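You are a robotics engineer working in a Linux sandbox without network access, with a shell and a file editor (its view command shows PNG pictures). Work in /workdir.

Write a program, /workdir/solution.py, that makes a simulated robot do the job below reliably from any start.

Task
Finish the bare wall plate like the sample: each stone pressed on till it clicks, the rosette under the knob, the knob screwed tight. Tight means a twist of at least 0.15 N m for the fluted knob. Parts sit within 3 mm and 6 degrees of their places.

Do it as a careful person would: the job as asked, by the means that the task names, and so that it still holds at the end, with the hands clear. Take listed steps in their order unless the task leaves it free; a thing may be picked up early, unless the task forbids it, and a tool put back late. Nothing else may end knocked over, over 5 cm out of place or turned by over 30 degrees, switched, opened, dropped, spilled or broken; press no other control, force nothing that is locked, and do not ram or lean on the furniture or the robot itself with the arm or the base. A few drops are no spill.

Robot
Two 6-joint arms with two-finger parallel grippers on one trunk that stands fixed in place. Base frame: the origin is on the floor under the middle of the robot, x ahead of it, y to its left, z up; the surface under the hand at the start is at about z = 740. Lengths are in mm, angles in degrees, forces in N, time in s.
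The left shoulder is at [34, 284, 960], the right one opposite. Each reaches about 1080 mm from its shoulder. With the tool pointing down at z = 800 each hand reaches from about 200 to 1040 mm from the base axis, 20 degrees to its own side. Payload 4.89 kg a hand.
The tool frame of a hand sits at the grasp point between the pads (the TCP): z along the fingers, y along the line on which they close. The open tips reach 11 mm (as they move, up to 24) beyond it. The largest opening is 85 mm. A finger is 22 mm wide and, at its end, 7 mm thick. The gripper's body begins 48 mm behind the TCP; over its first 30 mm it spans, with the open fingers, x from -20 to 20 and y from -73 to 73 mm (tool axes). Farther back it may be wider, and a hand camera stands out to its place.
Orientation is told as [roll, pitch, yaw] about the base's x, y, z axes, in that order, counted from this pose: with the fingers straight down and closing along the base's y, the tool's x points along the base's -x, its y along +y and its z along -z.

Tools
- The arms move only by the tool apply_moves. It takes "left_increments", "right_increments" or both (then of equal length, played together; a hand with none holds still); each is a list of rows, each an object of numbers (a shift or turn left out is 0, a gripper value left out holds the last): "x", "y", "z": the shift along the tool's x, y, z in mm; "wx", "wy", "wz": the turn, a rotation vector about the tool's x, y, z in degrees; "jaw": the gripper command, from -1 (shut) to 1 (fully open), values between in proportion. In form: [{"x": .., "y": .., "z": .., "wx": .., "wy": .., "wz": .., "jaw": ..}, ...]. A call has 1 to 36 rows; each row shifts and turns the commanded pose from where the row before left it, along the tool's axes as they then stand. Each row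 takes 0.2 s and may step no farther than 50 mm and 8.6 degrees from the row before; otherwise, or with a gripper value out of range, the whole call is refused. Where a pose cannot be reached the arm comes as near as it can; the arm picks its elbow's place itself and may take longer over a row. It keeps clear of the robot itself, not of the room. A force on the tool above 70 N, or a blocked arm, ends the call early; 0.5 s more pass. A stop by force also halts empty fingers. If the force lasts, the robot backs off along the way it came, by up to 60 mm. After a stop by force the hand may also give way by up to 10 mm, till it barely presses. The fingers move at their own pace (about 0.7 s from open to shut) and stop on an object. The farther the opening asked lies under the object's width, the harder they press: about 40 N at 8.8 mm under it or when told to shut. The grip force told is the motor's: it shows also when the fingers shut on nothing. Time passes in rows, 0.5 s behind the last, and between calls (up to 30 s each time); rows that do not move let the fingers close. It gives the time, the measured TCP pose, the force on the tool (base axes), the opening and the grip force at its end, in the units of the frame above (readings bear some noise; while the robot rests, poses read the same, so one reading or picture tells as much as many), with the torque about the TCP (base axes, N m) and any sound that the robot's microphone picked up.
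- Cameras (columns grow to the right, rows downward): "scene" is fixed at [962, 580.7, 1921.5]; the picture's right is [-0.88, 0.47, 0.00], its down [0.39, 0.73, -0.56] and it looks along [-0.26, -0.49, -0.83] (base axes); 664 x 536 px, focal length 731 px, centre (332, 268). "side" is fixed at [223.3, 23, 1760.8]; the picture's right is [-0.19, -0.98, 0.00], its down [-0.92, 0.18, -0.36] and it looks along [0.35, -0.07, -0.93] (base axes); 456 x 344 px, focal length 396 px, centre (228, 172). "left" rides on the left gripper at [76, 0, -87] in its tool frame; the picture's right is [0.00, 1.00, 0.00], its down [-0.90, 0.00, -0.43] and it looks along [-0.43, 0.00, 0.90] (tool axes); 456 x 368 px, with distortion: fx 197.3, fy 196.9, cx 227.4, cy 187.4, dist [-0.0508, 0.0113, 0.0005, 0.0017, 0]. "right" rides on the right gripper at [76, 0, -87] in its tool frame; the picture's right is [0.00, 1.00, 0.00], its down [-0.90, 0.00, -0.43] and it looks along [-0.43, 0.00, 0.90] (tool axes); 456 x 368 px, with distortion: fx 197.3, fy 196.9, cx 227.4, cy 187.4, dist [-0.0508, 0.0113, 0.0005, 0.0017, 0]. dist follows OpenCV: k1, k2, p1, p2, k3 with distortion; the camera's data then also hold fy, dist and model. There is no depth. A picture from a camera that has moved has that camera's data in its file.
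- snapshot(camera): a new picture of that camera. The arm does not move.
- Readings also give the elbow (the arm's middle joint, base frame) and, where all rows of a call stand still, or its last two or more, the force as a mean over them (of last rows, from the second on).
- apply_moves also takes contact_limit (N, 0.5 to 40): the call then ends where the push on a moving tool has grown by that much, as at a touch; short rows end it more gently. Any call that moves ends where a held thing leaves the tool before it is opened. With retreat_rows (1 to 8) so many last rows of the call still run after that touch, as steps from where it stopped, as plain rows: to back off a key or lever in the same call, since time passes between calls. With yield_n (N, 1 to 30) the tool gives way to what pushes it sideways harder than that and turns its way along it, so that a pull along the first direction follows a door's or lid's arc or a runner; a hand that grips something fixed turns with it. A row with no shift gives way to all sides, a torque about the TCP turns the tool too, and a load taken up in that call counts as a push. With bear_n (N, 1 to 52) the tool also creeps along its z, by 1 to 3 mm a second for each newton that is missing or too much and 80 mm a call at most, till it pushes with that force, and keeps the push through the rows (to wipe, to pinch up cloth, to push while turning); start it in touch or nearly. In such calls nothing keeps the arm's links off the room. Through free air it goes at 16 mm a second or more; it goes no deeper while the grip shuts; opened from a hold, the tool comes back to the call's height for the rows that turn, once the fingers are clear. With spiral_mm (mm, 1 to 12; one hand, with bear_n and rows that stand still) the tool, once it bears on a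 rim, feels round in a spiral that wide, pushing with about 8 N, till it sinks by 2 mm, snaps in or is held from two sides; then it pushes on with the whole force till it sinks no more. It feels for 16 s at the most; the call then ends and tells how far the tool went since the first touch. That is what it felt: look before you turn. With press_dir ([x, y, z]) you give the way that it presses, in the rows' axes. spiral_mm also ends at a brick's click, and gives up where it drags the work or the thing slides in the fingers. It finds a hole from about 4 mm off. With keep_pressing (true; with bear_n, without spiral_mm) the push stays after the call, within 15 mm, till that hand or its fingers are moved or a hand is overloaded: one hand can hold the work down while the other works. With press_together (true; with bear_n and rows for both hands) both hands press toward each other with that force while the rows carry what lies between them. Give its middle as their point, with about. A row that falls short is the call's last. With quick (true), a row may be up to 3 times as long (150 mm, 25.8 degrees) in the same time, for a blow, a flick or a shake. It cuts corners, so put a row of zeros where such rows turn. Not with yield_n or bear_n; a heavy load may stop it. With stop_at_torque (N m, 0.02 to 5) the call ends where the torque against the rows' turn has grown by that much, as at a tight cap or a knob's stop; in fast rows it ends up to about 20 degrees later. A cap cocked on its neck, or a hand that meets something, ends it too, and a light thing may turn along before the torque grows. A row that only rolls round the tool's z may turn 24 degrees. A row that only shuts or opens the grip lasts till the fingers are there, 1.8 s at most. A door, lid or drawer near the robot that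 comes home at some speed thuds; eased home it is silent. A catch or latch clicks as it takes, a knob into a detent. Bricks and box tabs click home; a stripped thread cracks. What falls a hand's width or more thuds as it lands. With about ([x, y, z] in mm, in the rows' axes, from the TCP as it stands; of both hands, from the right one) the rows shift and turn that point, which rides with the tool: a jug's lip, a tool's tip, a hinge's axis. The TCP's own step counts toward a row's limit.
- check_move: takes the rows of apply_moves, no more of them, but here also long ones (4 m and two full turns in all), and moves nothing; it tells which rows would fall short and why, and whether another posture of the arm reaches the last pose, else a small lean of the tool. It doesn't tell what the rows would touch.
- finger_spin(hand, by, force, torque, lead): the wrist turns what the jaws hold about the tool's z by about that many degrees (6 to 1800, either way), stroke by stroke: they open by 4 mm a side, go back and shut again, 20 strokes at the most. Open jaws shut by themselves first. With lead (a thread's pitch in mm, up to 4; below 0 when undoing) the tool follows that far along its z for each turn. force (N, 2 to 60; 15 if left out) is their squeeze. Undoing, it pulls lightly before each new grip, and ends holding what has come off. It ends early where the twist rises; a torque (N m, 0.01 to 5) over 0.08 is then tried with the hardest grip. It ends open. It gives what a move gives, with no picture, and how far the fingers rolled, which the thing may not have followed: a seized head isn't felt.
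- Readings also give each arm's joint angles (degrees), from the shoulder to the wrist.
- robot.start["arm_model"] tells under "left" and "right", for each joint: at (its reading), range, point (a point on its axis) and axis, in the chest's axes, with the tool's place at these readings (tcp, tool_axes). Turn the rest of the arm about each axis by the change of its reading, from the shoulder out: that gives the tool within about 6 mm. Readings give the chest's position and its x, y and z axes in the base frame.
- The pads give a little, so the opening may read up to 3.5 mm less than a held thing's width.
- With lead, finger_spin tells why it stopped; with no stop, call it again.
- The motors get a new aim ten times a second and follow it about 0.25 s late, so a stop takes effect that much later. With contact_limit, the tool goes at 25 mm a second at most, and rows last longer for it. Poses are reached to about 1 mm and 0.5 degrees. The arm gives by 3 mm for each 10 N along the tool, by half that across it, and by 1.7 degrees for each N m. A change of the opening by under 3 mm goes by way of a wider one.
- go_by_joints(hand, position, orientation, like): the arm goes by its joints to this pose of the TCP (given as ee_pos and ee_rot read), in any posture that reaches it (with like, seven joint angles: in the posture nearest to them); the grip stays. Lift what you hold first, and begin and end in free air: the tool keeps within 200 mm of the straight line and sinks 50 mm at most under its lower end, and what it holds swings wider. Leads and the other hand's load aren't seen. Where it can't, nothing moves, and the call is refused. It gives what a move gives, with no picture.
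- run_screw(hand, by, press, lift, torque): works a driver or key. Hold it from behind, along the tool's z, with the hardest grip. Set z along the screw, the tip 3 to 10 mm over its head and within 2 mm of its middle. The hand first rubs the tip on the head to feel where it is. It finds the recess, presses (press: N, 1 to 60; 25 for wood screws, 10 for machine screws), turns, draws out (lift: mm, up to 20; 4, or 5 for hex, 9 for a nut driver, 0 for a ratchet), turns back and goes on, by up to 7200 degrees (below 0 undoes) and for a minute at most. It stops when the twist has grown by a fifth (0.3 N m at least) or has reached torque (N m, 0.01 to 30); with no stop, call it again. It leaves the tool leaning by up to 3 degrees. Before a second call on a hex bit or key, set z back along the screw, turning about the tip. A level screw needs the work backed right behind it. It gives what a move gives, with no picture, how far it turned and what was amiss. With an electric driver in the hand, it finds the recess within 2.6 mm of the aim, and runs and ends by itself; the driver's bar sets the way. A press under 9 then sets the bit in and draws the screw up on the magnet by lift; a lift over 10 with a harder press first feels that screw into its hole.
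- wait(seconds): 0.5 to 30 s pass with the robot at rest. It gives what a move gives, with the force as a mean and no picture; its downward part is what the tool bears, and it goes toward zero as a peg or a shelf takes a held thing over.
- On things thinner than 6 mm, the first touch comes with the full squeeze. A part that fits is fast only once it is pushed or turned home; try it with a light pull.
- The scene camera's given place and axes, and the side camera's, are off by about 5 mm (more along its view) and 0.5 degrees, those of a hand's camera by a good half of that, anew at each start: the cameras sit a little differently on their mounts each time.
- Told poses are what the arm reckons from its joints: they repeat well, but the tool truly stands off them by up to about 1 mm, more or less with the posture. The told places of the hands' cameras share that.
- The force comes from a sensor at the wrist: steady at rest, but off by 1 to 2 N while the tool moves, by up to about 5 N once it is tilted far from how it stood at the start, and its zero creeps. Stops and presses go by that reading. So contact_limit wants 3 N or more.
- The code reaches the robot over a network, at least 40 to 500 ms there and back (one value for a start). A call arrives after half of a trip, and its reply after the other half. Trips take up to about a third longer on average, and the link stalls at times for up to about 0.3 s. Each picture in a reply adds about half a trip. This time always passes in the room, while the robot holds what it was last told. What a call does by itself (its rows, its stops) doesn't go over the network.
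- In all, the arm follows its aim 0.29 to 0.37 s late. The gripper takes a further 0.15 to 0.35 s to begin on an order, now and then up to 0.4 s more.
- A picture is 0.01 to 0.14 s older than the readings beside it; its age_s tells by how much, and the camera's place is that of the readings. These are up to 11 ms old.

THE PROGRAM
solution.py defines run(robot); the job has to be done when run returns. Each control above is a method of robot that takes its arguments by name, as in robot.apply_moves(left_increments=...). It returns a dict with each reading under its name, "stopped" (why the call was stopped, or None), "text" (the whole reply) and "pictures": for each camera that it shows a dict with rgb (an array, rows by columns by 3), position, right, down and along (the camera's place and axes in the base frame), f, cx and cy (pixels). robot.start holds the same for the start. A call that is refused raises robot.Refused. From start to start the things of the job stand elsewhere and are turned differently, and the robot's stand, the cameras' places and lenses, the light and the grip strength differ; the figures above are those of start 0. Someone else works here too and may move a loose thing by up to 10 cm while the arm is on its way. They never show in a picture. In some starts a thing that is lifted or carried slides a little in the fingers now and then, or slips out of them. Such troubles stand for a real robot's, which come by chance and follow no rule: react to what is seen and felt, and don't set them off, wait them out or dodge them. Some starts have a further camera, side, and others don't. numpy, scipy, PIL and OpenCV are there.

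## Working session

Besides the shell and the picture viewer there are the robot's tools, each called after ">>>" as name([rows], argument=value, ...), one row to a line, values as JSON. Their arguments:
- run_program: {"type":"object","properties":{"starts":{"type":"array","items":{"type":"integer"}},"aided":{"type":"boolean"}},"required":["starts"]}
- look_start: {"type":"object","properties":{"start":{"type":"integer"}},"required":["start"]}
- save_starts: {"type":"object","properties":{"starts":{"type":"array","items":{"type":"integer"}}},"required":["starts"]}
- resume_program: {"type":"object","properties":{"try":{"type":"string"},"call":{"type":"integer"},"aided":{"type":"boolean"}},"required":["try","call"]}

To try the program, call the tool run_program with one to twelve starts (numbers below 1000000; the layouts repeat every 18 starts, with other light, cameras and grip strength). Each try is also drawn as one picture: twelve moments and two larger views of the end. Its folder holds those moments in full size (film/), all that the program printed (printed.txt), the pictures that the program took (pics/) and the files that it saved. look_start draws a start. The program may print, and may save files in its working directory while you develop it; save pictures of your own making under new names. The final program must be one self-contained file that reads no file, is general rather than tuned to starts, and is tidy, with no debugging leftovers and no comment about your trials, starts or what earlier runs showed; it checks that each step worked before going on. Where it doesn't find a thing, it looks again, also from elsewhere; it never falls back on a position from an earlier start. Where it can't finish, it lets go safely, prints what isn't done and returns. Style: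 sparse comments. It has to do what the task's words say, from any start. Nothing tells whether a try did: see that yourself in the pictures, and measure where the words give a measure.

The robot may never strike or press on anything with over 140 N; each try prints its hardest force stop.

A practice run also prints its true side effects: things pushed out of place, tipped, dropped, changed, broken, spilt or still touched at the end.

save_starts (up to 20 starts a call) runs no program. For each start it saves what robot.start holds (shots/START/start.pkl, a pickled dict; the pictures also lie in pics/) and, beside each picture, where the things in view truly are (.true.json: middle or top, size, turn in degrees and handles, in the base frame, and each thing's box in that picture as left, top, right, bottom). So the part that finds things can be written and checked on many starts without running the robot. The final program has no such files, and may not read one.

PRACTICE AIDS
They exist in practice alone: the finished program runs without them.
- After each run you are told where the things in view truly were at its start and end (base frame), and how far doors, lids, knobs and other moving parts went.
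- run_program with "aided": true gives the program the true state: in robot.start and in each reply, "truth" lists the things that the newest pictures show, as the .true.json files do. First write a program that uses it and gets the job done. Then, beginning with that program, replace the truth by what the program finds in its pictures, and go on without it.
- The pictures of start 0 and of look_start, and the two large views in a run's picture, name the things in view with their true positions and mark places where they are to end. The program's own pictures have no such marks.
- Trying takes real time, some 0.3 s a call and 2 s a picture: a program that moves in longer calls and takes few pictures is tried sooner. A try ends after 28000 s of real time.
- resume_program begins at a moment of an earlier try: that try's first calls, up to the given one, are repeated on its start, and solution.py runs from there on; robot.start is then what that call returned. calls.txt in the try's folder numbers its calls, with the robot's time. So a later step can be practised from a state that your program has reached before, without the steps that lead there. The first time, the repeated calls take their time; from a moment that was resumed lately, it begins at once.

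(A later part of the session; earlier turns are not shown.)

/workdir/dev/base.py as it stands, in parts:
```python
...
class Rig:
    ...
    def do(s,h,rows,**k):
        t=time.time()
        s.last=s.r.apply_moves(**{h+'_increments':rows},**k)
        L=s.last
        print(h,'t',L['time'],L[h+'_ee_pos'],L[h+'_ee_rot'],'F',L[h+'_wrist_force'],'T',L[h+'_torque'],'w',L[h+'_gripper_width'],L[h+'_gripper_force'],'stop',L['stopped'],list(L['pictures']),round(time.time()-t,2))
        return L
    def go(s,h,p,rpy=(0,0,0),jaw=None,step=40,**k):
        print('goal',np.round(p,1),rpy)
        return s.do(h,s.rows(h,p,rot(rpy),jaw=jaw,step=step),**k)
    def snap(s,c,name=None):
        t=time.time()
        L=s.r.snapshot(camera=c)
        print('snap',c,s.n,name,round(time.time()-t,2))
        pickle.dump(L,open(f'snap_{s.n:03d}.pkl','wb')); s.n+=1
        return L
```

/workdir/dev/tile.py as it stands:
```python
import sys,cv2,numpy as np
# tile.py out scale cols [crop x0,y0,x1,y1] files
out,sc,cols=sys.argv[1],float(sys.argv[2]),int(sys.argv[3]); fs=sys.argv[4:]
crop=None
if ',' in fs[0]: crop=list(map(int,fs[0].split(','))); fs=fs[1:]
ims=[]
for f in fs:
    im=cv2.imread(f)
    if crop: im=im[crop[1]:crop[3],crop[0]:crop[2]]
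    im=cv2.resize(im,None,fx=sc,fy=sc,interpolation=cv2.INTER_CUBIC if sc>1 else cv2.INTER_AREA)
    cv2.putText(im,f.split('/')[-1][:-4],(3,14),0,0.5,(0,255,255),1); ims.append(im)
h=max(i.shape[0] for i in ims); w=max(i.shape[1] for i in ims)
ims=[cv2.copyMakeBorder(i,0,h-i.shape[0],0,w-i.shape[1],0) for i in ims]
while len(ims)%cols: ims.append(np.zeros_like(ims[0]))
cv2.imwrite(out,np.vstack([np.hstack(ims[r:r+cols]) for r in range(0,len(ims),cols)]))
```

View /workdir/dev/a.png

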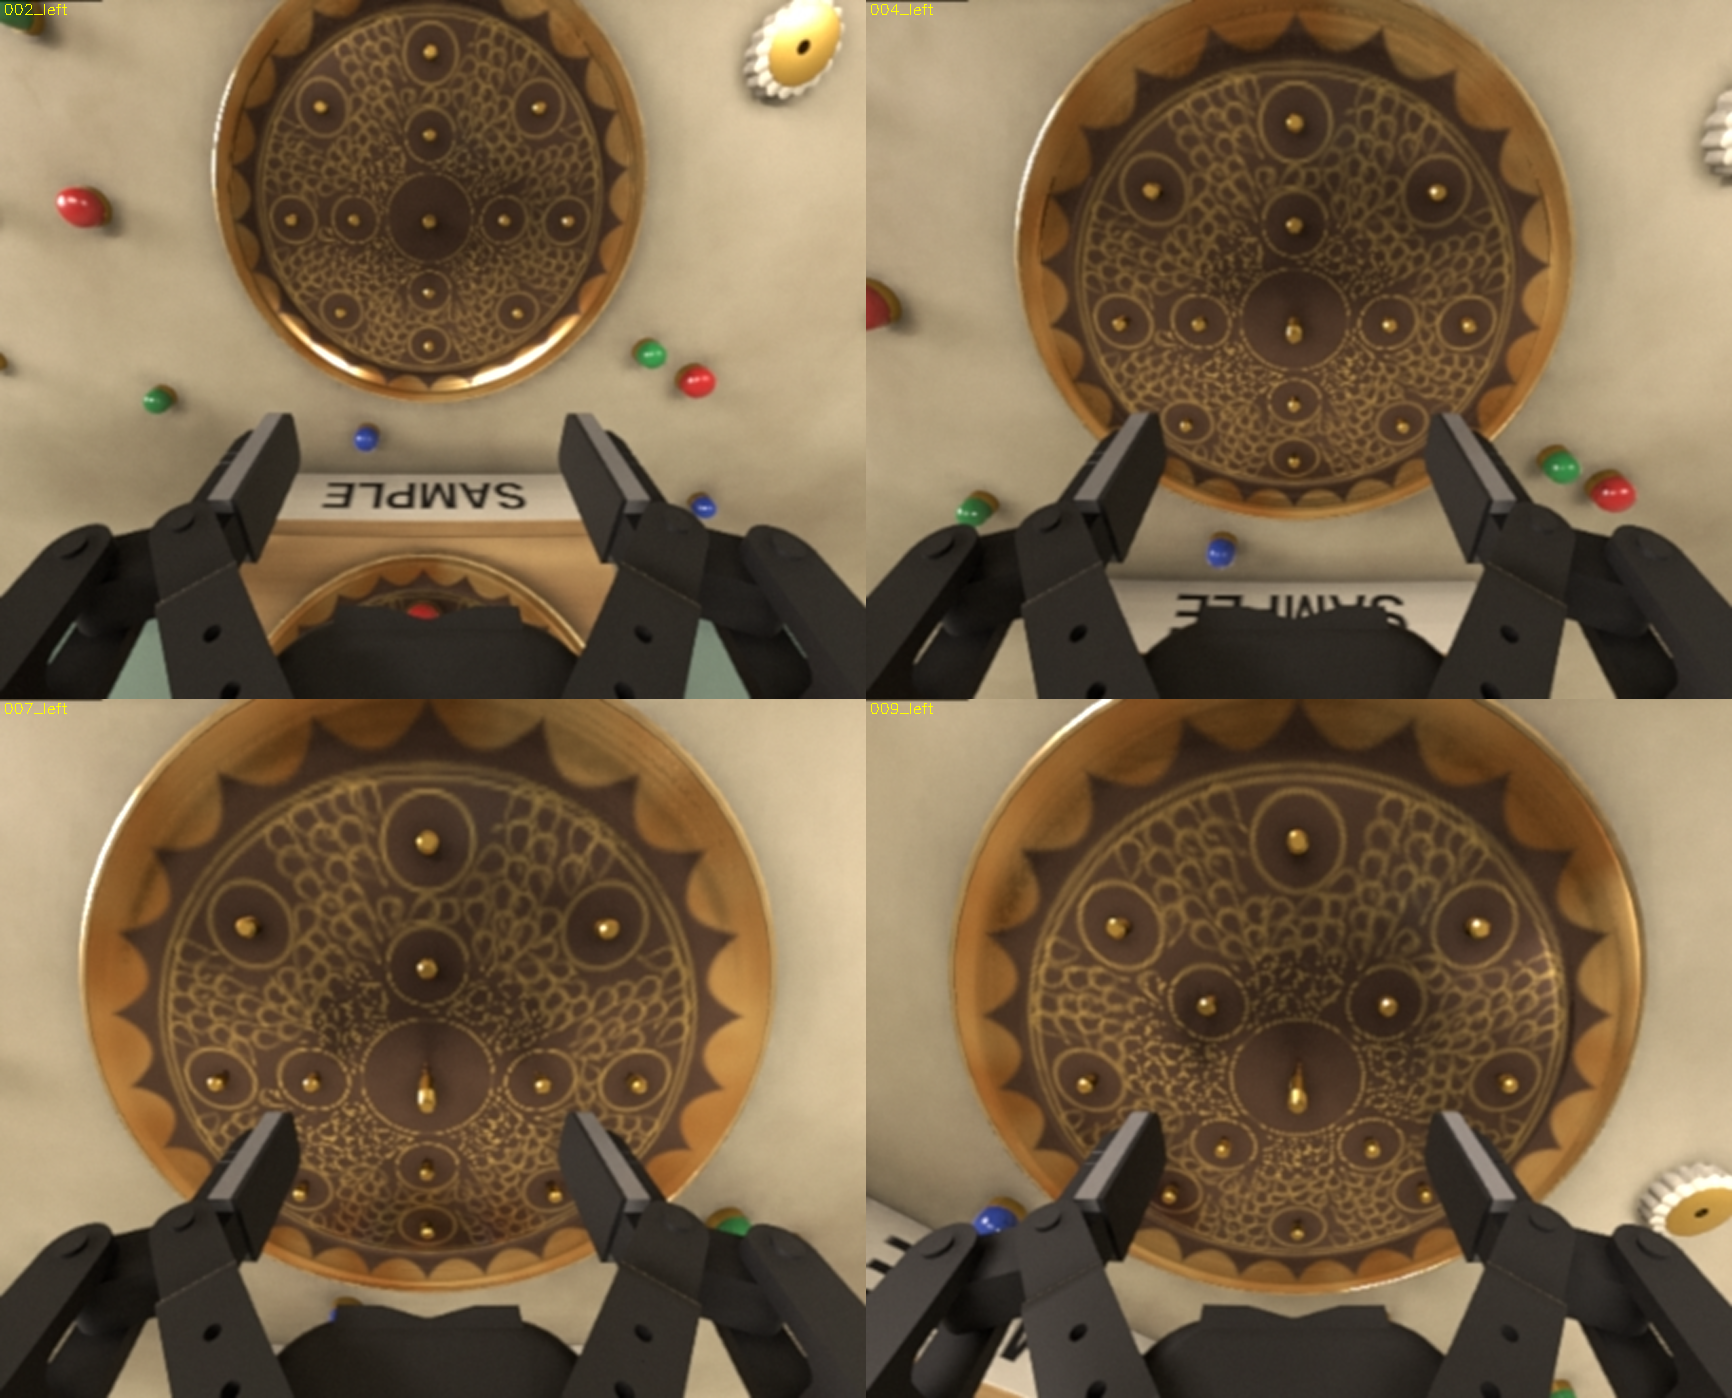

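View /workdir/dev/b.png

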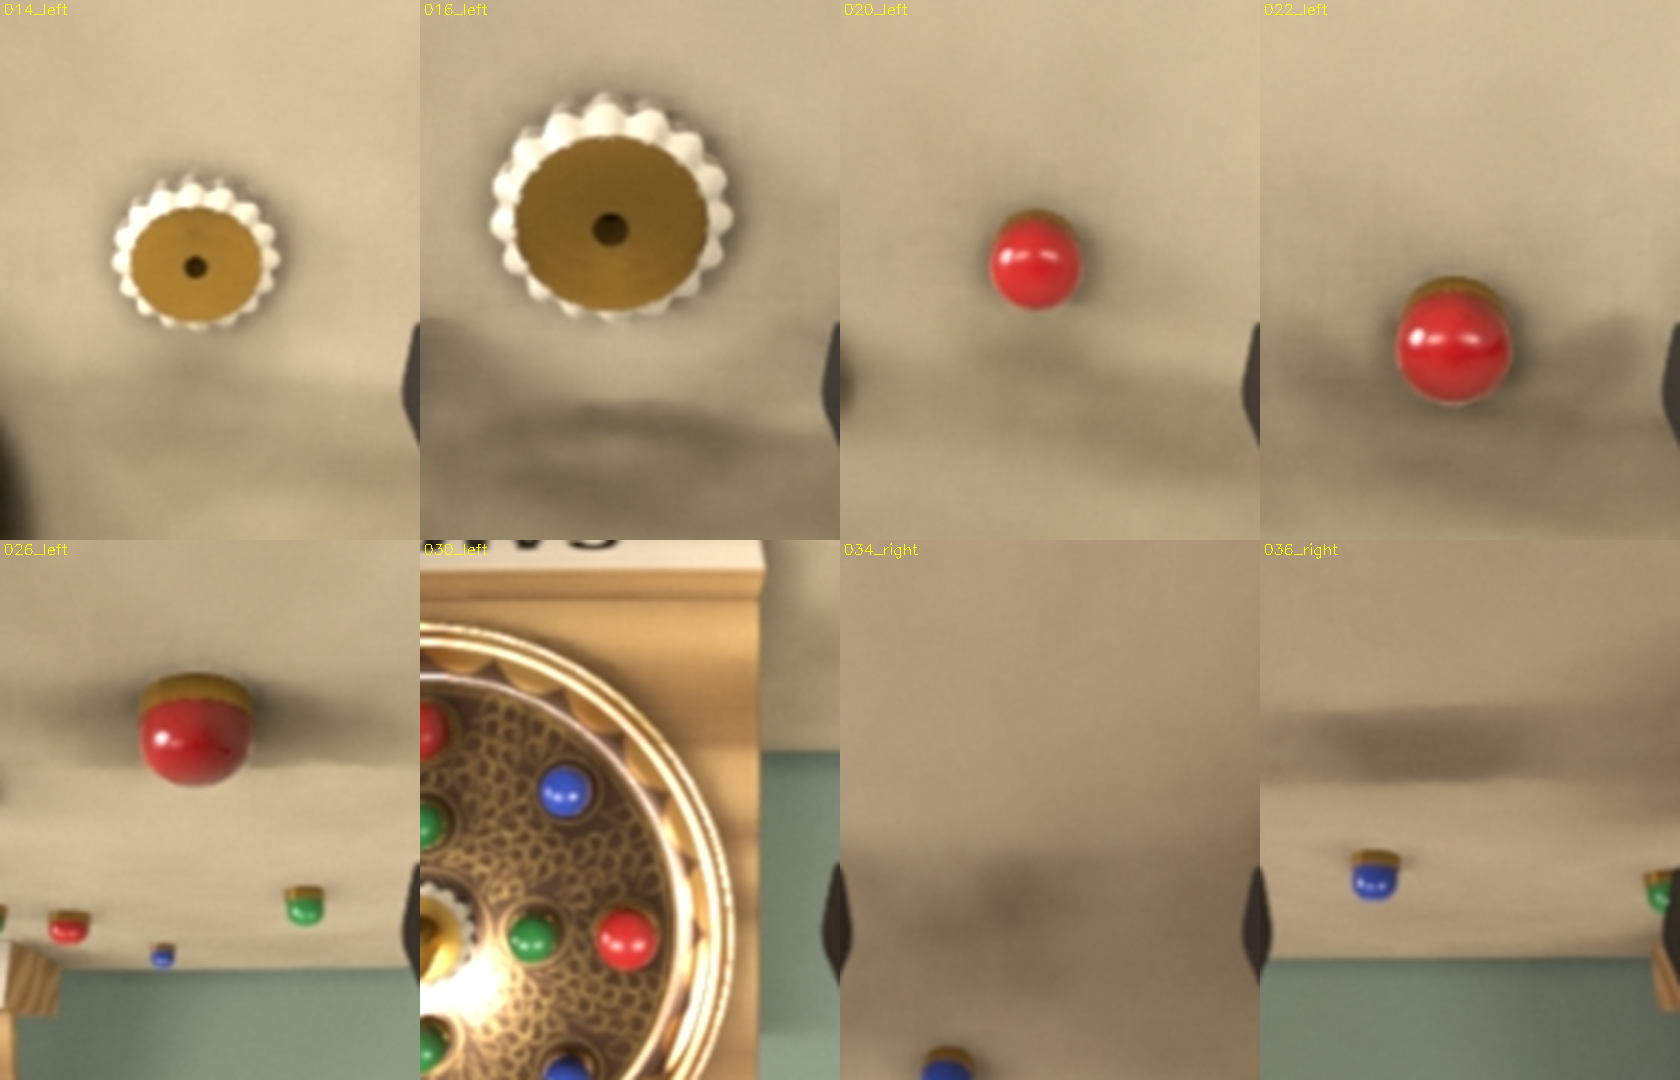

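```bash
cd /workdir; cat > dev/cam.py <<'E'
import numpy as np, cv2, json, pickle
from scipy.spatial.transform import Rotation as Rot
class Cam:
    def __init__(s,p):
        s.rgb=p['rgb']; s.o=np.array(p['position'],float)
        M=np.array([p['right'],p['down'],p['along']],float).T
        U,_,V=np.linalg.svd(M); s.R=U@V
        s.K=np.array([[p['f'],0,p['cx']],[0,p.get('fy',p['f']),p['cy']],[0,0,1.]])
        s.d=np.array(p.get('dist',np.zeros(5)),float)
    def proj(s,P):
        P=np.asarray(P,float); q=(P-s.o)@s.R
        x=q[...,0]/q[...,2]; y=q[...,1]/q[...,2]; r2=x*x+y*y; k1,k2,p1,p2,k3=s.d
        g=1+r2*(k1+r2*(k2+r2*k3))
        u=x*g+2*p1*x*y+p2*(r2+2*x*x); v=y*g+p1*(r2+2*y*y)+2*p2*x*y
        return np.stack([s.K[0,0]*u+s.K[0,2],s.K[1,1]*v+s.K[1,2]],-1)
    def ray(s,uv):
        uv=np.asarray(uv,float); n=cv2.undistortPointsIter(uv.reshape(-1,1,2),s.K,s.d,None,None,(3,30,1e-9)).reshape(-1,2)
        return (np.c_[n,np.ones(len(n))]@s.R.T).reshape(uv.shape[:-1]+(3,))
    def hit(s,uv,z):
        r=s.ray(uv); return s.o+r*((z-s.o[2])/r[...,2:3])
    def rect(s,c,z,half,res):
        a=np.arange(-half,half+1e-6,res); X,Y=np.meshgrid(a,a)
        uv=s.proj(np.stack([c[0]+X,c[1]+Y,np.full_like(X,z)],-1)).astype(np.float32)
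        return cv2.remap(s.rgb,uv[...,0],uv[...,1],cv2.INTER_CUBIC)
def load(f):
    p=json.load(open(f[:-4]+'.json')); p['rgb']=cv2.imread(f)[:,:,::-1].copy(); return Cam(p)
E
cat > dev/t1.py <<'E'
import sys; sys.path.insert(0,'dev')
from cam import *
from scipy.optimize import least_squares
P='runs/003_start0/pics/'
cams=[load(P+f'{n:03d}_left.png') for n in (2,4,7,9)]
for c in cams: print(c.o, c.R[:,2])
pts=[(r*np.cos(a),r*np.sin(a)) for r,aa in((45,range(0,360,90)),(83,range(0,360,45))) for a in np.radians(aa)]
obs=[]
for i,c in enumerate(cams):
    g=cv2.GaussianBlur(c.rgb[...,1].astype(np.float32),(0,0),1.2)
    for j,p in enumerate(pts):
        uv=c.proj([647+p[0],-45+p[1],749]); u,v=np.round(uv).astype(int)
        w=g[v-7:v+8,u-7:u+8]; k=np.unravel_index(w.argmax(),w.shape); u+=k[1]-7; v+=k[0]-7
        w=c.rgb[v-5:v+6,u-5:u+6,1].astype(float); m=np.clip(w-75,0,35); Y,X=np.mgrid[-5:6,-5:6]
        m*=X*X+Y*Y<(4.5 if i<2 else 5.5)**2
        q=np.array([u+(m*X).sum()/m.sum(),v+(m*Y).sum()/m.sum()]); obs.append((i,j,q))
def res(x):
    out=[]
    for i,j,q in obs:
        c=cams[i]; d=Cam.__new__(Cam); d.__dict__.update(c.__dict__)
        d.o=c.o+c.R@x[:3]; d.R=c.R@Rot.from_rotvec(x[3:6],degrees=True).as_matrix()
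        r=x[10] if j<4 else x[11+j%2]; a=np.arctan2(pts[j][1],pts[j][0])+np.radians(x[9])
        out.append(d.proj([x[6]+r*np.cos(a),x[7]+r*np.sin(a),x[8]])-q)
    return np.r_[np.concatenate(out),x[:3]/3*.3,x[3:6]/.3*.3]
s=least_squares(res,[0]*6+[647,-45,749,0,45,83,83],loss='soft_l1',f_scale=.5); print(s.x.round(2)); print(np.round(s.fun,1))
ims=[]
for c in cams[1:]:
    x=s.x; c.o=c.o+c.R@x[:3]; c.R=c.R@Rot.from_rotvec(x[3:6],degrees=True).as_matrix()
    ims.append(c.rect(x[6:8],743.5,130,.4))
cv2.imwrite('dev/a.png',np.hstack(ims)[...,::-1])
E
python3 dev/t1.py
```

```text
[622.9 -45.4 987.2] [ 4.33722421e-01 -1.91789683e-04 -9.01046516e-01]
[582.7 -45.2 916.9] [ 4.33199161e-01 -2.41874565e-04 -9.01298191e-01]
[572.7 -45.  877.3] [ 4.33602103e-01  1.36720753e-04 -9.01104432e-01]
[595.6 -99.  877.2] [ 0.30399398  0.3026967  -0.90330635]
[ 1.7500e+00  2.7100e+00  1.1200e+00  1.0000e-01 -1.5000e-01  2.6000e-01
  6.4764e+02 -4.6530e+01  7.5308e+02 -5.4000e-01  4.4830e+01  8.2390e+01
  8.2390e+01]
[ 0.6  0.1  0.4 -0.  -0.1 -0.2  0.   0.   0.3 -0.   0.1 -0.1 -0.1 -0.
 -0.3 -0.1 -0.5  0.3  0.1  0.1  0.1  0.1  0.1 -0.3  0.1  0.1  0.   0.1
  0.4  0.  -0.1 -0.   0.1  0.2 -0.2  0.1 -0.1 -0.   0.3 -0.2  0.  -0.
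 -0.3  0.1  0.3  0.3  0.1  0.1  0.2 -0.2 -0.1 -0.2  0.6  0.4 -0.4 -0.
 -0.4  0.5 -0.5  0.  -0.7 -0.2  0.4 -0.2  0.3 -0.4 -0.4  0.1 -0.1 -0.1
 -0.2  0.  -0.3 -0.4 -0.1 -0.3  0.4  0.1 -0.1  0.8 -0.4 -0.1 -0.2 -0.2
 -0.1  0.  -0.  -0.3  0.3 -0.2  0.   0.3  0.1  0.4  0.2 -0.4  0.2  0.3
  0.1  0.1 -0.1  0.3]
```

View /workdir/dev/a.png

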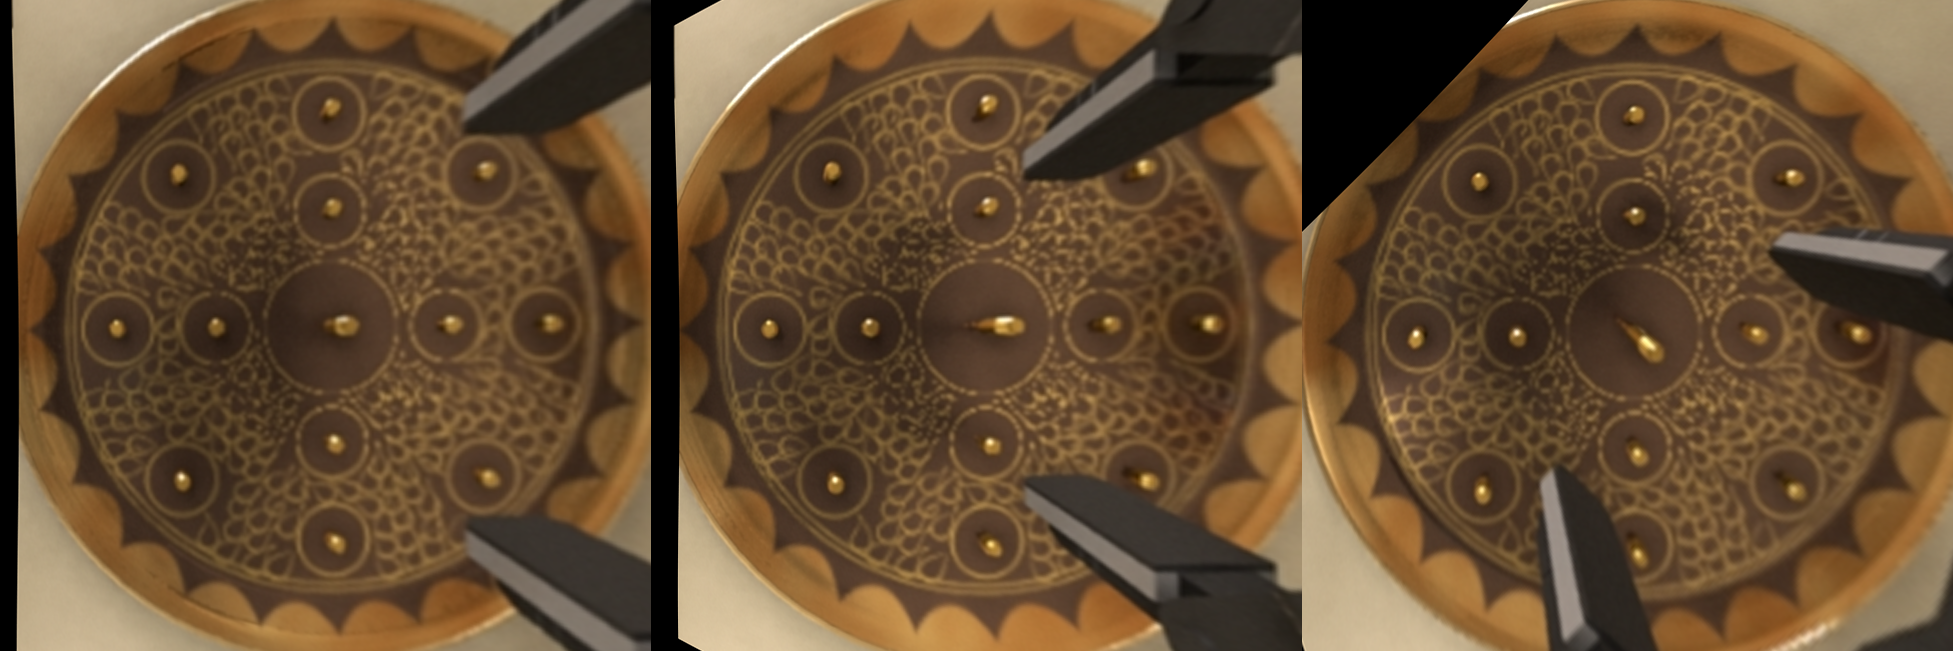

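```bash
cd /workdir; cat > dev/t2.py <<'E'
import pickle, json, numpy as np
for s in range(18):
    d=pickle.load(open(f'shots/{s}/start.pkl','rb'))
    th={}
    for cam in d['pictures']:
        for t in json.load(open(f'shots/{s}/pics/000_{cam}.true.json'))['things']:
            th[(t['name'],tuple(t['centre']))]=t
    am=d['arm_model']; b={h:np.array(am[h]['point'][0][:2]) for h in am}
    out=[]
    for t in th.values():
        c=np.array(t['centre'][:2]); dl,dr=[np.linalg.norm(c-b[h]) for h in('left','right')]
        if 'plate' in t['name']: pl=(c,round(dl),round(dr))
        elif min(dl,dr)>880: out.append((t['name'][:7],c.tolist(),round(dl),round(dr)))
    P=np.array([t['centre'][:2] for t in th.values() if 'plate' not in t['name']])
    D=np.linalg.norm(P[:,None]-P,axis=2)+np.eye(len(P))*999
    print(s,b['left'],b['right'],d['chest position'],pl,'gap',D.min().round(),'toplate',np.linalg.norm(P-pl[0],axis=1).min().round(),out)
E
python3 dev/t2.py
```

```text
0 [ 60. 420.] [  60. -420.] [0.1, -0.1, 960.0] (array([647., -45.]), 749, 697) gap 48.0 toplate 171.0 []
1 [ 60. 420.] [  60. -420.] [-0.0, 0.1, 959.8] (array([795.,   0.]), 847, 847) gap 47.0 toplate 173.0 [('green s', [963.0, -55.0], 1020, 974), ('blue st', [970.0, 249.0], 926, 1129), ('red sto', [958.0, -201.0], 1092, 924), ('red sto', [968.0, -8.0], 1004, 997), ('blue st', [952.0, -297.0], 1144, 900)]
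2 [ 60. 420.] [  60. -420.] [-0.1, -0.1, 960.0] (array([ 653., -120.]), 802, 665) gap 48.0 toplate 227.0 [('enamel ', [896.0, -10.0], 940, 931), ('green s', [924.0, -193.0], 1059, 893), ('red sto', [978.0, -301.0], 1167, 926)]
3 [ 60. 420.] [  60. -420.] [0.1, 0.0, 960.0] (array([813., 113.]), 813, 923) gap 54.0 toplate 170.0 [('red sto', [902.0, -137.0], 1010, 888), ('blue st', [963.0, 318.0], 909, 1166), ('blue st', [872.0, -46.0], 936, 894)]
4 [ 60. 420.] [  60. -420.] [-0.1, -0.1, 960.1] (array([765., -30.]), 836, 806) gap 52.0 toplate 198.0 [('red sto', [942.0, 242.0], 900, 1103)]
5 [ 60. 420.] [  60. -420.] [0.0, 0.2, 960.0] (array([695.,   0.]), 761, 761) gap 48.0 toplate 168.0 []
6 [ 60. 420.] [  60. -420.] [0.0, -0.1, 959.8] (array([745.,   0.]), 804, 804) gap 49.0 toplate 170.0 [('green s', [906.0, 54.0], 922, 970)]
7 [ 60. 420.] [  60. -420.] [-0.1, 0.1, 960.0] (array([713.,  19.]), 766, 787) gap 56.0 toplate 174.0 []
8 [ 60. 420.] [  60. -420.] [0.1, -0.1, 959.7] (array([710., -60.]), 808, 743) gap 49.0 toplate 189.0 [('fluted ', [941.0, -351.0], 1171, 884), ('green s', [952.0, -79.0], 1022, 955), ('blue st', [967.0, 121.0], 955, 1056), ('blue st', [907.0, -52.0], 970, 923), ('red sto', [956.0, 172.0], 930, 1074)]
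9 [ 60. 420.] [  60. -420.] [0.0, 0.3, 959.9] (array([704.,   3.]), 767, 770) gap 62.0 toplate 201.0 []
10 [ 60. 420.] [  60. -420.] [-0.0, 0.1, 960.0] (array([691., -67.]), 797, 723) gap 50.0 toplate 177.0 []
11 [ 60. 420.] [  60. -420.] [0.0, 0.1, 959.8] (array([679., 122.]), 687, 823) gap 54.0 toplate 198.0 [('enamel ', [868.0, 19.0], 902, 920), ('red sto', [938.0, 324.0], 883, 1151), ('red sto', [915.0, 156.0], 895, 1031)]
12 [ 60. 420.] [  60. -420.] [0.0, -0.0, 959.9] (array([745., 100.]), 756, 860) gap 46.0 toplate 169.0 [('green s', [905.0, 29.0], 931, 957), ('blue st', [974.0, -90.0], 1047, 972), ('blue st', [929.0, -82.0], 1004, 932)]
13 [ 60. 420.] [  60. -420.] [0.0, -0.0, 960.0] (array([590.,  42.]), 651, 703) gap 47.0 toplate 195.0 []
14 [ 60. 420.] [  60. -420.] [0.1, -0.0, 960.0] (array([789., -14.]), 848, 834) gap 50.0 toplate 165.0 [('green s', [941.0, -197.0], 1076, 909), ('green s', [954.0, -23.0], 998, 978), ('red sto', [934.0, -271.0], 1114, 887)]
15 [ 60. 420.] [  60. -420.] [-0.1, -0.1, 959.8] (array([645.,  50.]), 692, 750) gap 52.0 toplate 165.0 []
16 [ 60. 420.] [  60. -420.] [0.1, 0.0, 960.1] (array([683., 104.]), 699, 814) gap 56.0 toplate 178.0 [('green s', [846.0, 7.0], 888, 894)]
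17 [ 60. 420.] [  60. -420.] [-0.1, -0.3, 960.1] (array([790.,  16.]), 834, 850) gap 46.0 toplate 169.0 [('green s', [967.0, -151.0], 1072, 946), ('blue st', [955.0, 97.0], 952, 1034), ('red sto', [913.0, -202.0], 1056, 880), ('blue st', [967.0, -43.0], 1018, 982), ('blue st', [911.0, -156.0], 1028, 891)]
```

>>> save_starts(starts=[18,19,20,21,22,23,24,25,26,27,28,29,30,31,32,33,34,35])

```text
shots/18: start.pkl, pics/000_scene.true.json, pics/000_right.true.json, pics/000_left.true.json, pics/000_side.true.json
shots/19: start.pkl, pics/000_scene.true.json, pics/000_right.true.json, pics/000_left.true.json, pics/000_side.true.json
shots/20: start.pkl, pics/000_scene.true.json, pics/000_right.true.json, pics/000_left.true.json, pics/000_side.true.json
shots/21: start.pkl, pics/000_scene.true.json, pics/000_right.true.json, pics/000_left.true.json, pics/000_side.true.json
shots/22: start.pkl, pics/000_scene.true.json, pics/000_right.true.json, pics/000_left.true.json, pics/000_side.true.json
shots/23: start.pkl, pics/000_scene.true.json, pics/000_right.true.json, pics/000_left.true.json, pics/000_side.true.json
shots/24: start.pkl, pics/000_scene.true.json, pics/000_right.true.json, pics/000_left.true.json, pics/000_side.true.json
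shots/25: start.pkl, pics/000_scene.true.json, pics/000_right.true.json, pics/000_left.true.json, pics/000_side.true.json
shots/26: start.pkl, pics/000_scene.true.json, pics/000_right.true.json, pics/000_left.true.json, pics/000_side.true.json
shots/27: start.pkl, pics/000_scene.true.json, pics/000_right.true.json, pics/000_left.true.json, pics/000_side.true.json
shots/28: start.pkl, pics/000_scene.true.json, pics/000_right.true.json, pics/000_left.true.json, pics/000_side.true.json
shots/29: start.pkl, pics/000_scene.true.json, pics/000_right.true.json, pics/000_left.true.json, pics/000_side.true.json
shots/30: start.pkl, pics/000_scene.true.json, pics/000_right.true.json, pics/000_left.true.json, pics/000_side.true.json
shots/31: start.pkl, pics/000_scene.true.json, pics/000_right.true.json, pics/000_left.true.json, pics/000_side.true.json
shots/32: start.pkl, pics/000_scene.true.json, pics/000_right.true.json, pics/000_left.true.json, pics/000_side.true.json
shots/33: start.pkl, pics/000_scene.true.json, pics/000_right.true.json, pics/000_left.true.json, pics/000_side.true.json
shots/34: start.pkl, pics/000_scene.true.json, pics/000_right.true.json, pics/000_left.true.json, pics/000_side.true.json
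shots/35: start.pkl, pics/000_scene.true.json, pics/000_right.true.json, pics/000_left.true.json, pics/000_side.true.json
```

```bash
cd /workdir; cat > dev/t3.py <<'E'
import pickle, json, numpy as np
for s in range(18,36):
    d=pickle.load(open(f'shots/{s}/start.pkl','rb')); e=pickle.load(open(f'shots/{s-18}/start.pkl','rb'))
    def T(s,d):
        th={}
        for cam in d['pictures']:
            for t in json.load(open(f'shots/{s}/pics/000_{cam}.true.json'))['things']:
                th[(t['name'],tuple(t['centre']))]=t
        return th
    a,b=T(s,d),T(s-18,e)
    print(s,len(a),len(set(a)&set(b)),d['left_ee_pos'],e['left_ee_pos'],{c:(p['rgb'].shape[:2],round(p['f']),p['position'].round().tolist()) for c,p in d['pictures'].items() if c in('scene','side')}, d['pictures']['left']['f'],d['pictures']['left']['dist'],d['pictures']['left']['rgb'].shape,d['pictures']['right']['f'])
E
python3 dev/t3.py; python3 dev/tile.py dev/a.png 0.9 5 $(for s in 0 1 2 3 4 5 6 7 8 9 10 11 12 13 14 15 16 17 18 19; do echo shots/$s/pics/000_left.png; done)
```

```text
18 15 6 [544.7, 133.7, 1033.3] [647.9, 171.4, 1010.5] {'scene': ((536, 664), 587, [267.0, 654.0, 1411.0]), 'side': ((344, 456), 473, [270.0, -436.0, 2087.0])} 197.3 [-0.0508  0.0113  0.0005  0.0017  0.    ] (368, 456, 3) 197.3
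19 15 15 [630.0, 159.7, 996.7] [606.4, 155.6, 1029.9] {'scene': ((536, 664), 654, [470.0, 891.0, 1103.0]), 'side': ((344, 456), 345, [1093.0, -570.0, 1505.0])} 197.3 [-0.0508  0.0113  0.0005  0.0017  0.    ] (368, 456, 3) 197.3
20 15 9 [556.2, 66.8, 1049.9] [553.2, 85.4, 1083.8] {'scene': ((536, 664), 736, [393.0, 615.0, 1445.0]), 'side': ((344, 456), 404, [541.0, 39.0, 1814.0])} 197.3 [-0.0508  0.0113  0.0005  0.0017  0.    ] (368, 456, 3) 197.3
21 15 15 [534.6, 166.9, 978.1] [509.0, 234.2, 1081.4] {'scene': ((536, 664), 670, [518.0, 733.0, 1413.0]), 'side': ((344, 456), 452, [474.0, -246.0, 1734.0])} 197.3 [-0.0508  0.0113  0.0005  0.0017  0.    ] (368, 456, 3) 197.3
22 15 11 [546.6, 124.1, 989.0] [716.4, 258.7, 997.6] {'scene': ((536, 664), 736, [212.0, -869.0, 1541.0]), 'side': ((344, 456), 432, [570.0, 13.0, 1750.0])} 197.3 [-0.0508  0.0113  0.0005  0.0017  0.    ] (368, 456, 3) 197.3
23 15 11 [690.0, 159.1, 980.8] [548.0, 116.4, 1015.7] {'scene': ((536, 664), 631, [489.0, 703.0, 1367.0]), 'side': ((344, 456), 473, [368.0, -30.0, 1686.0])} 197.3 [-0.0508  0.0113  0.0005  0.0017  0.    ] (368, 456, 3) 197.3
24 15 15 [516.0, 219.5, 999.3] [565.7, 247.1, 991.3] {'scene': ((536, 664), 627, [507.0, 226.0, 1825.0]), 'side': ((344, 456), 468, [939.0, -44.0, 2172.0])} 197.3 [-0.0508  0.0113  0.0005  0.0017  0.    ] (368, 456, 3) 197.3
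25 15 15 [552.3, 260.0, 1047.7] [656.3, 343.2, 984.5] {'scene': ((536, 664), 590, [926.0, 557.0, 1528.0]), 'side': ((344, 456), 432, [54.0, -668.0, 1070.0])} 197.3 [-0.0508  0.0113  0.0005  0.0017  0.    ] (368, 456, 3) 197.3
26 15 11 [547.8, 118.7, 1024.7] [545.1, 130.9, 1081.1] {'scene': ((536, 664), 595, [761.0, -850.0, 1406.0]), 'side': ((344, 456), 405, [583.0, -191.0, 1811.0])} 197.3 [-0.0508  0.0113  0.0005  0.0017  0.    ] (368, 456, 3) 197.3
27 15 15 [607.9, 246.9, 1055.6] [611.6, 199.4, 992.0] {'scene': ((536, 664), 547, [949.0, 390.0, 1608.0]), 'side': ((344, 456), 405, [407.0, -81.0, 1779.0])} 197.3 [-0.0508  0.0113  0.0005  0.0017  0.    ] (368, 456, 3) 197.3
28 15 9 [588.1, 125.4, 1037.1] [636.2, 130.8, 996.0] {'scene': ((536, 664), 653, [396.0, 703.0, 1370.0]), 'side': ((344, 456), 434, [379.0, 11.0, 1754.0])} 197.3 [-0.0508  0.0113  0.0005  0.0017  0.    ] (368, 456, 3) 197.3
29 15 15 [696.8, 290.2, 1017.7] [649.3, 364.7, 998.0] {'scene': ((536, 664), 667, [1063.0, -464.0, 1504.0]), 'side': ((344, 456), 385, [469.0, 53.0, 1760.0])} 197.3 [-0.0508  0.0113  0.0005  0.0017  0.    ] (368, 456, 3) 197.3
30 15 7 [498.0, 257.2, 1062.5] [690.4, 309.3, 1062.2] {'scene': ((536, 664), 578, [541.0, 770.0, 1494.0]), 'side': ((344, 456), 434, [274.0, -148.0, 2089.0])} 197.3 [-0.0508  0.0113  0.0005  0.0017  0.    ] (368, 456, 3) 197.3
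31 15 15 [533.8, 171.4, 1068.8] [537.5, 159.2, 1065.9] {'scene': ((536, 664), 736, [5.0, 924.0, 1524.0]), 'side': ((344, 456), 458, [385.0, -180.0, 1775.0])} 197.3 [-0.0508  0.0113  0.0005  0.0017  0.    ] (368, 456, 3) 197.3
32 15 15 [537.7, 156.2, 1044.9] [538.8, 154.8, 995.5] {'scene': ((536, 664), 736, [286.0, 993.0, 1557.0]), 'side': ((344, 456), 371, [530.0, 159.0, 1784.0])} 197.3 [-0.0508  0.0113  0.0005  0.0017  0.    ] (368, 456, 3) 197.3
33 15 14 [524.6, 196.5, 1062.2] [576.2, 180.1, 1073.8] {'scene': ((536, 664), 736, [184.0, 1025.0, 1526.0]), 'side': ((344, 456), 350, [389.0, -56.0, 1771.0])} 197.3 [-0.0508  0.0113  0.0005  0.0017  0.    ] (368, 456, 3) 197.3
34 15 11 [512.1, 228.0, 1053.7] [579.9, 235.7, 976.8] {'scene': ((536, 664), 653, [186.0, 719.0, 1376.0]), 'side': ((344, 456), 473, [273.0, -227.0, 2084.0])} 197.3 [-0.0508  0.0113  0.0005  0.0017  0.    ] (368, 456, 3) 197.3
35 15 10 [544.4, 131.7, 1029.4] [545.8, 126.4, 1007.1] {'scene': ((536, 664), 646, [478.0, 528.0, 1620.0]), 'side': ((344, 456), 435, [740.0, -108.0, 1829.0])} 197.3 [-0.0508  0.0113  0.0005  0.0017  0.    ] (368, 456, 3) 197.3
```

View /workdir/dev/a.png

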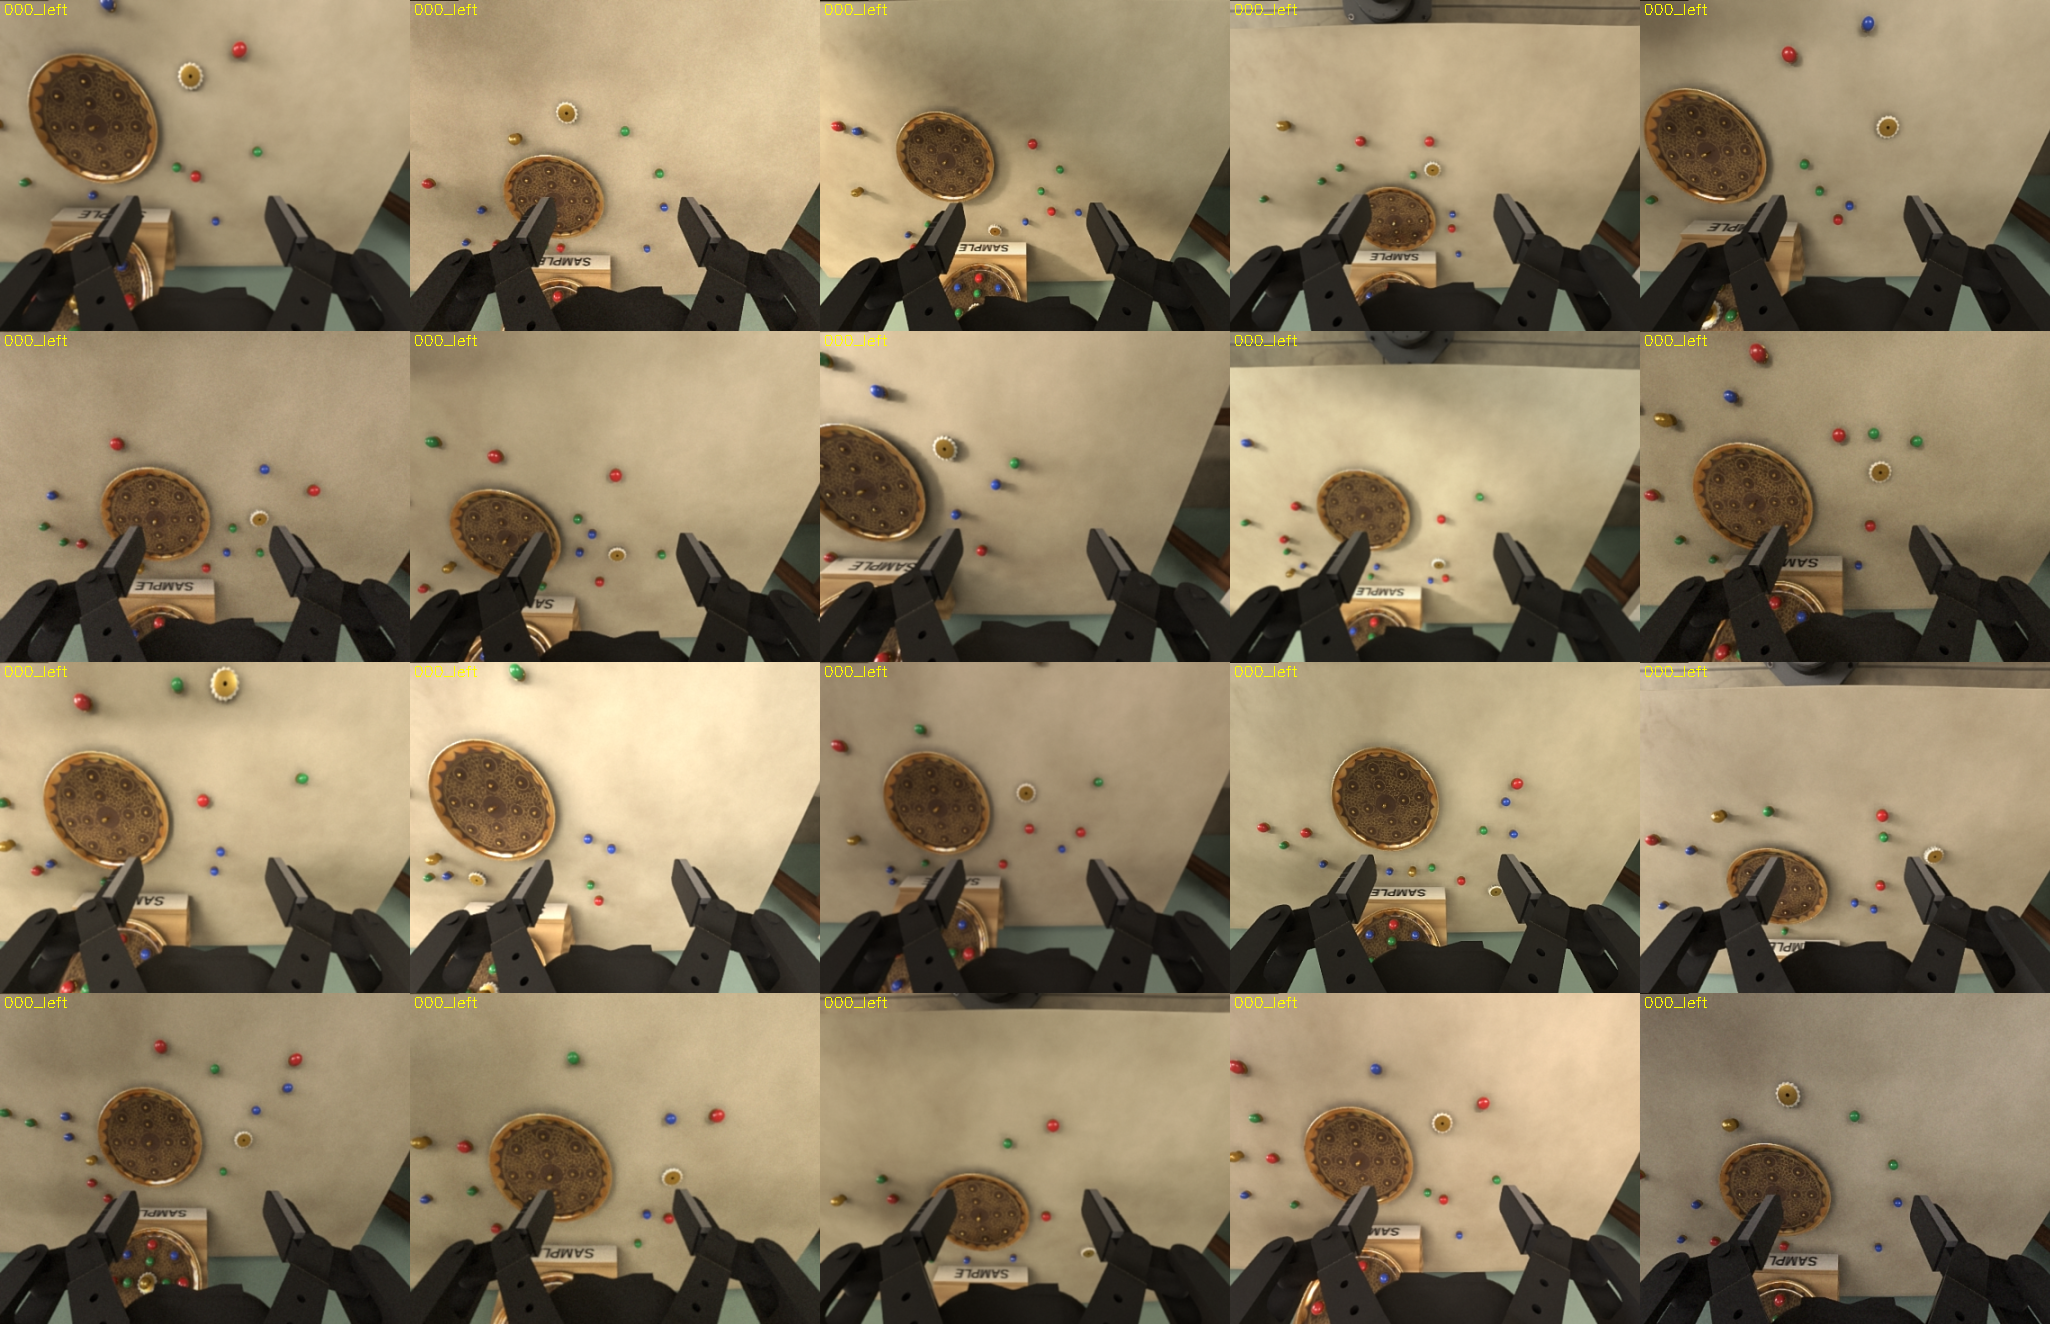

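```bash
cd /workdir; cat >> dev/base.py <<'E'
def jaw(w): return float(np.clip(w/42.5-1,-1,1))
def truth(L,name): return [(t['name'],t['centre'],t['yaw'],t['tilt']) for t in L['truth'] if name in t['name']]
def extra(L):
    t=[l for l in L['text'].split('\n') if not l.startswith(('left_','right_','chest','time','left joints','right joints'))]
    print('   >>',t,{k:v for k,v in L.items() if not k.startswith(('left','right','chest','time','text','truth','pictures','stopped'))})
E
cat dev/base.py > solution.py; cat >> solution.py <<'E'
def run(robot):
    g=Rig(robot); h='left'
    def touch(n=12):
        L=g.do(h,[{'z':1.5}]*n,contact_limit=3); extra(L)
        L=g.do(h,[{}]*3); return L
    for w in (85,45,22,0):
        g.go(h,[600,260,790],jaw=jaw(w)); g.do(h,[{}]*5); g.snap(h)
        g.go(h,[600,260,768]); touch()
    g.go(h,[600,260,820])
    g.go(h,[647-62,-45+25,820]); g.go(h,[647-62,-45+25,778]); touch()
    g.go(h,[647-45,-45,800]); g.go(h,[647-45,-45,787]); touch()
    g.go(h,[647,-45,810]); g.go(h,[647,-45,800]); touch()
    g.go(h,[647,-45,810]); g.go(h,[647-122,-45,810]); g.go(h,[647-122,-45,795]); touch(18)
    g.go(h,[647-122,-45,820])
    g.go(h,[518,231,820],jaw=jaw(45))
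    g.go(h,[518,231,765.5]); g.snap(h)
    g.do(h,[{'jaw':-1}]); g.snap(h)
    g.go(h,[518,231,820]); g.snap(h)
    g.go(h,[647-82.5,-45,820]); g.snap(h)
    g.go(h,[647-82.5,-45,790]); g.snap(h)
    touch(16); g.snap(h)
    for i in range(8):
        L=g.do(h,[{'z':1.5},{},{}]); extra(L)
        if abs(L['left_wrist_force'][2])>35: break
    g.snap(h)
    g.do(h,[{'jaw':jaw(40)}]); g.go(h,[647-82.5,-45,820]); L=g.snap(h); print(truth(L,'red'),truth(L,'plate'))
E
```

```text
(no output)
```

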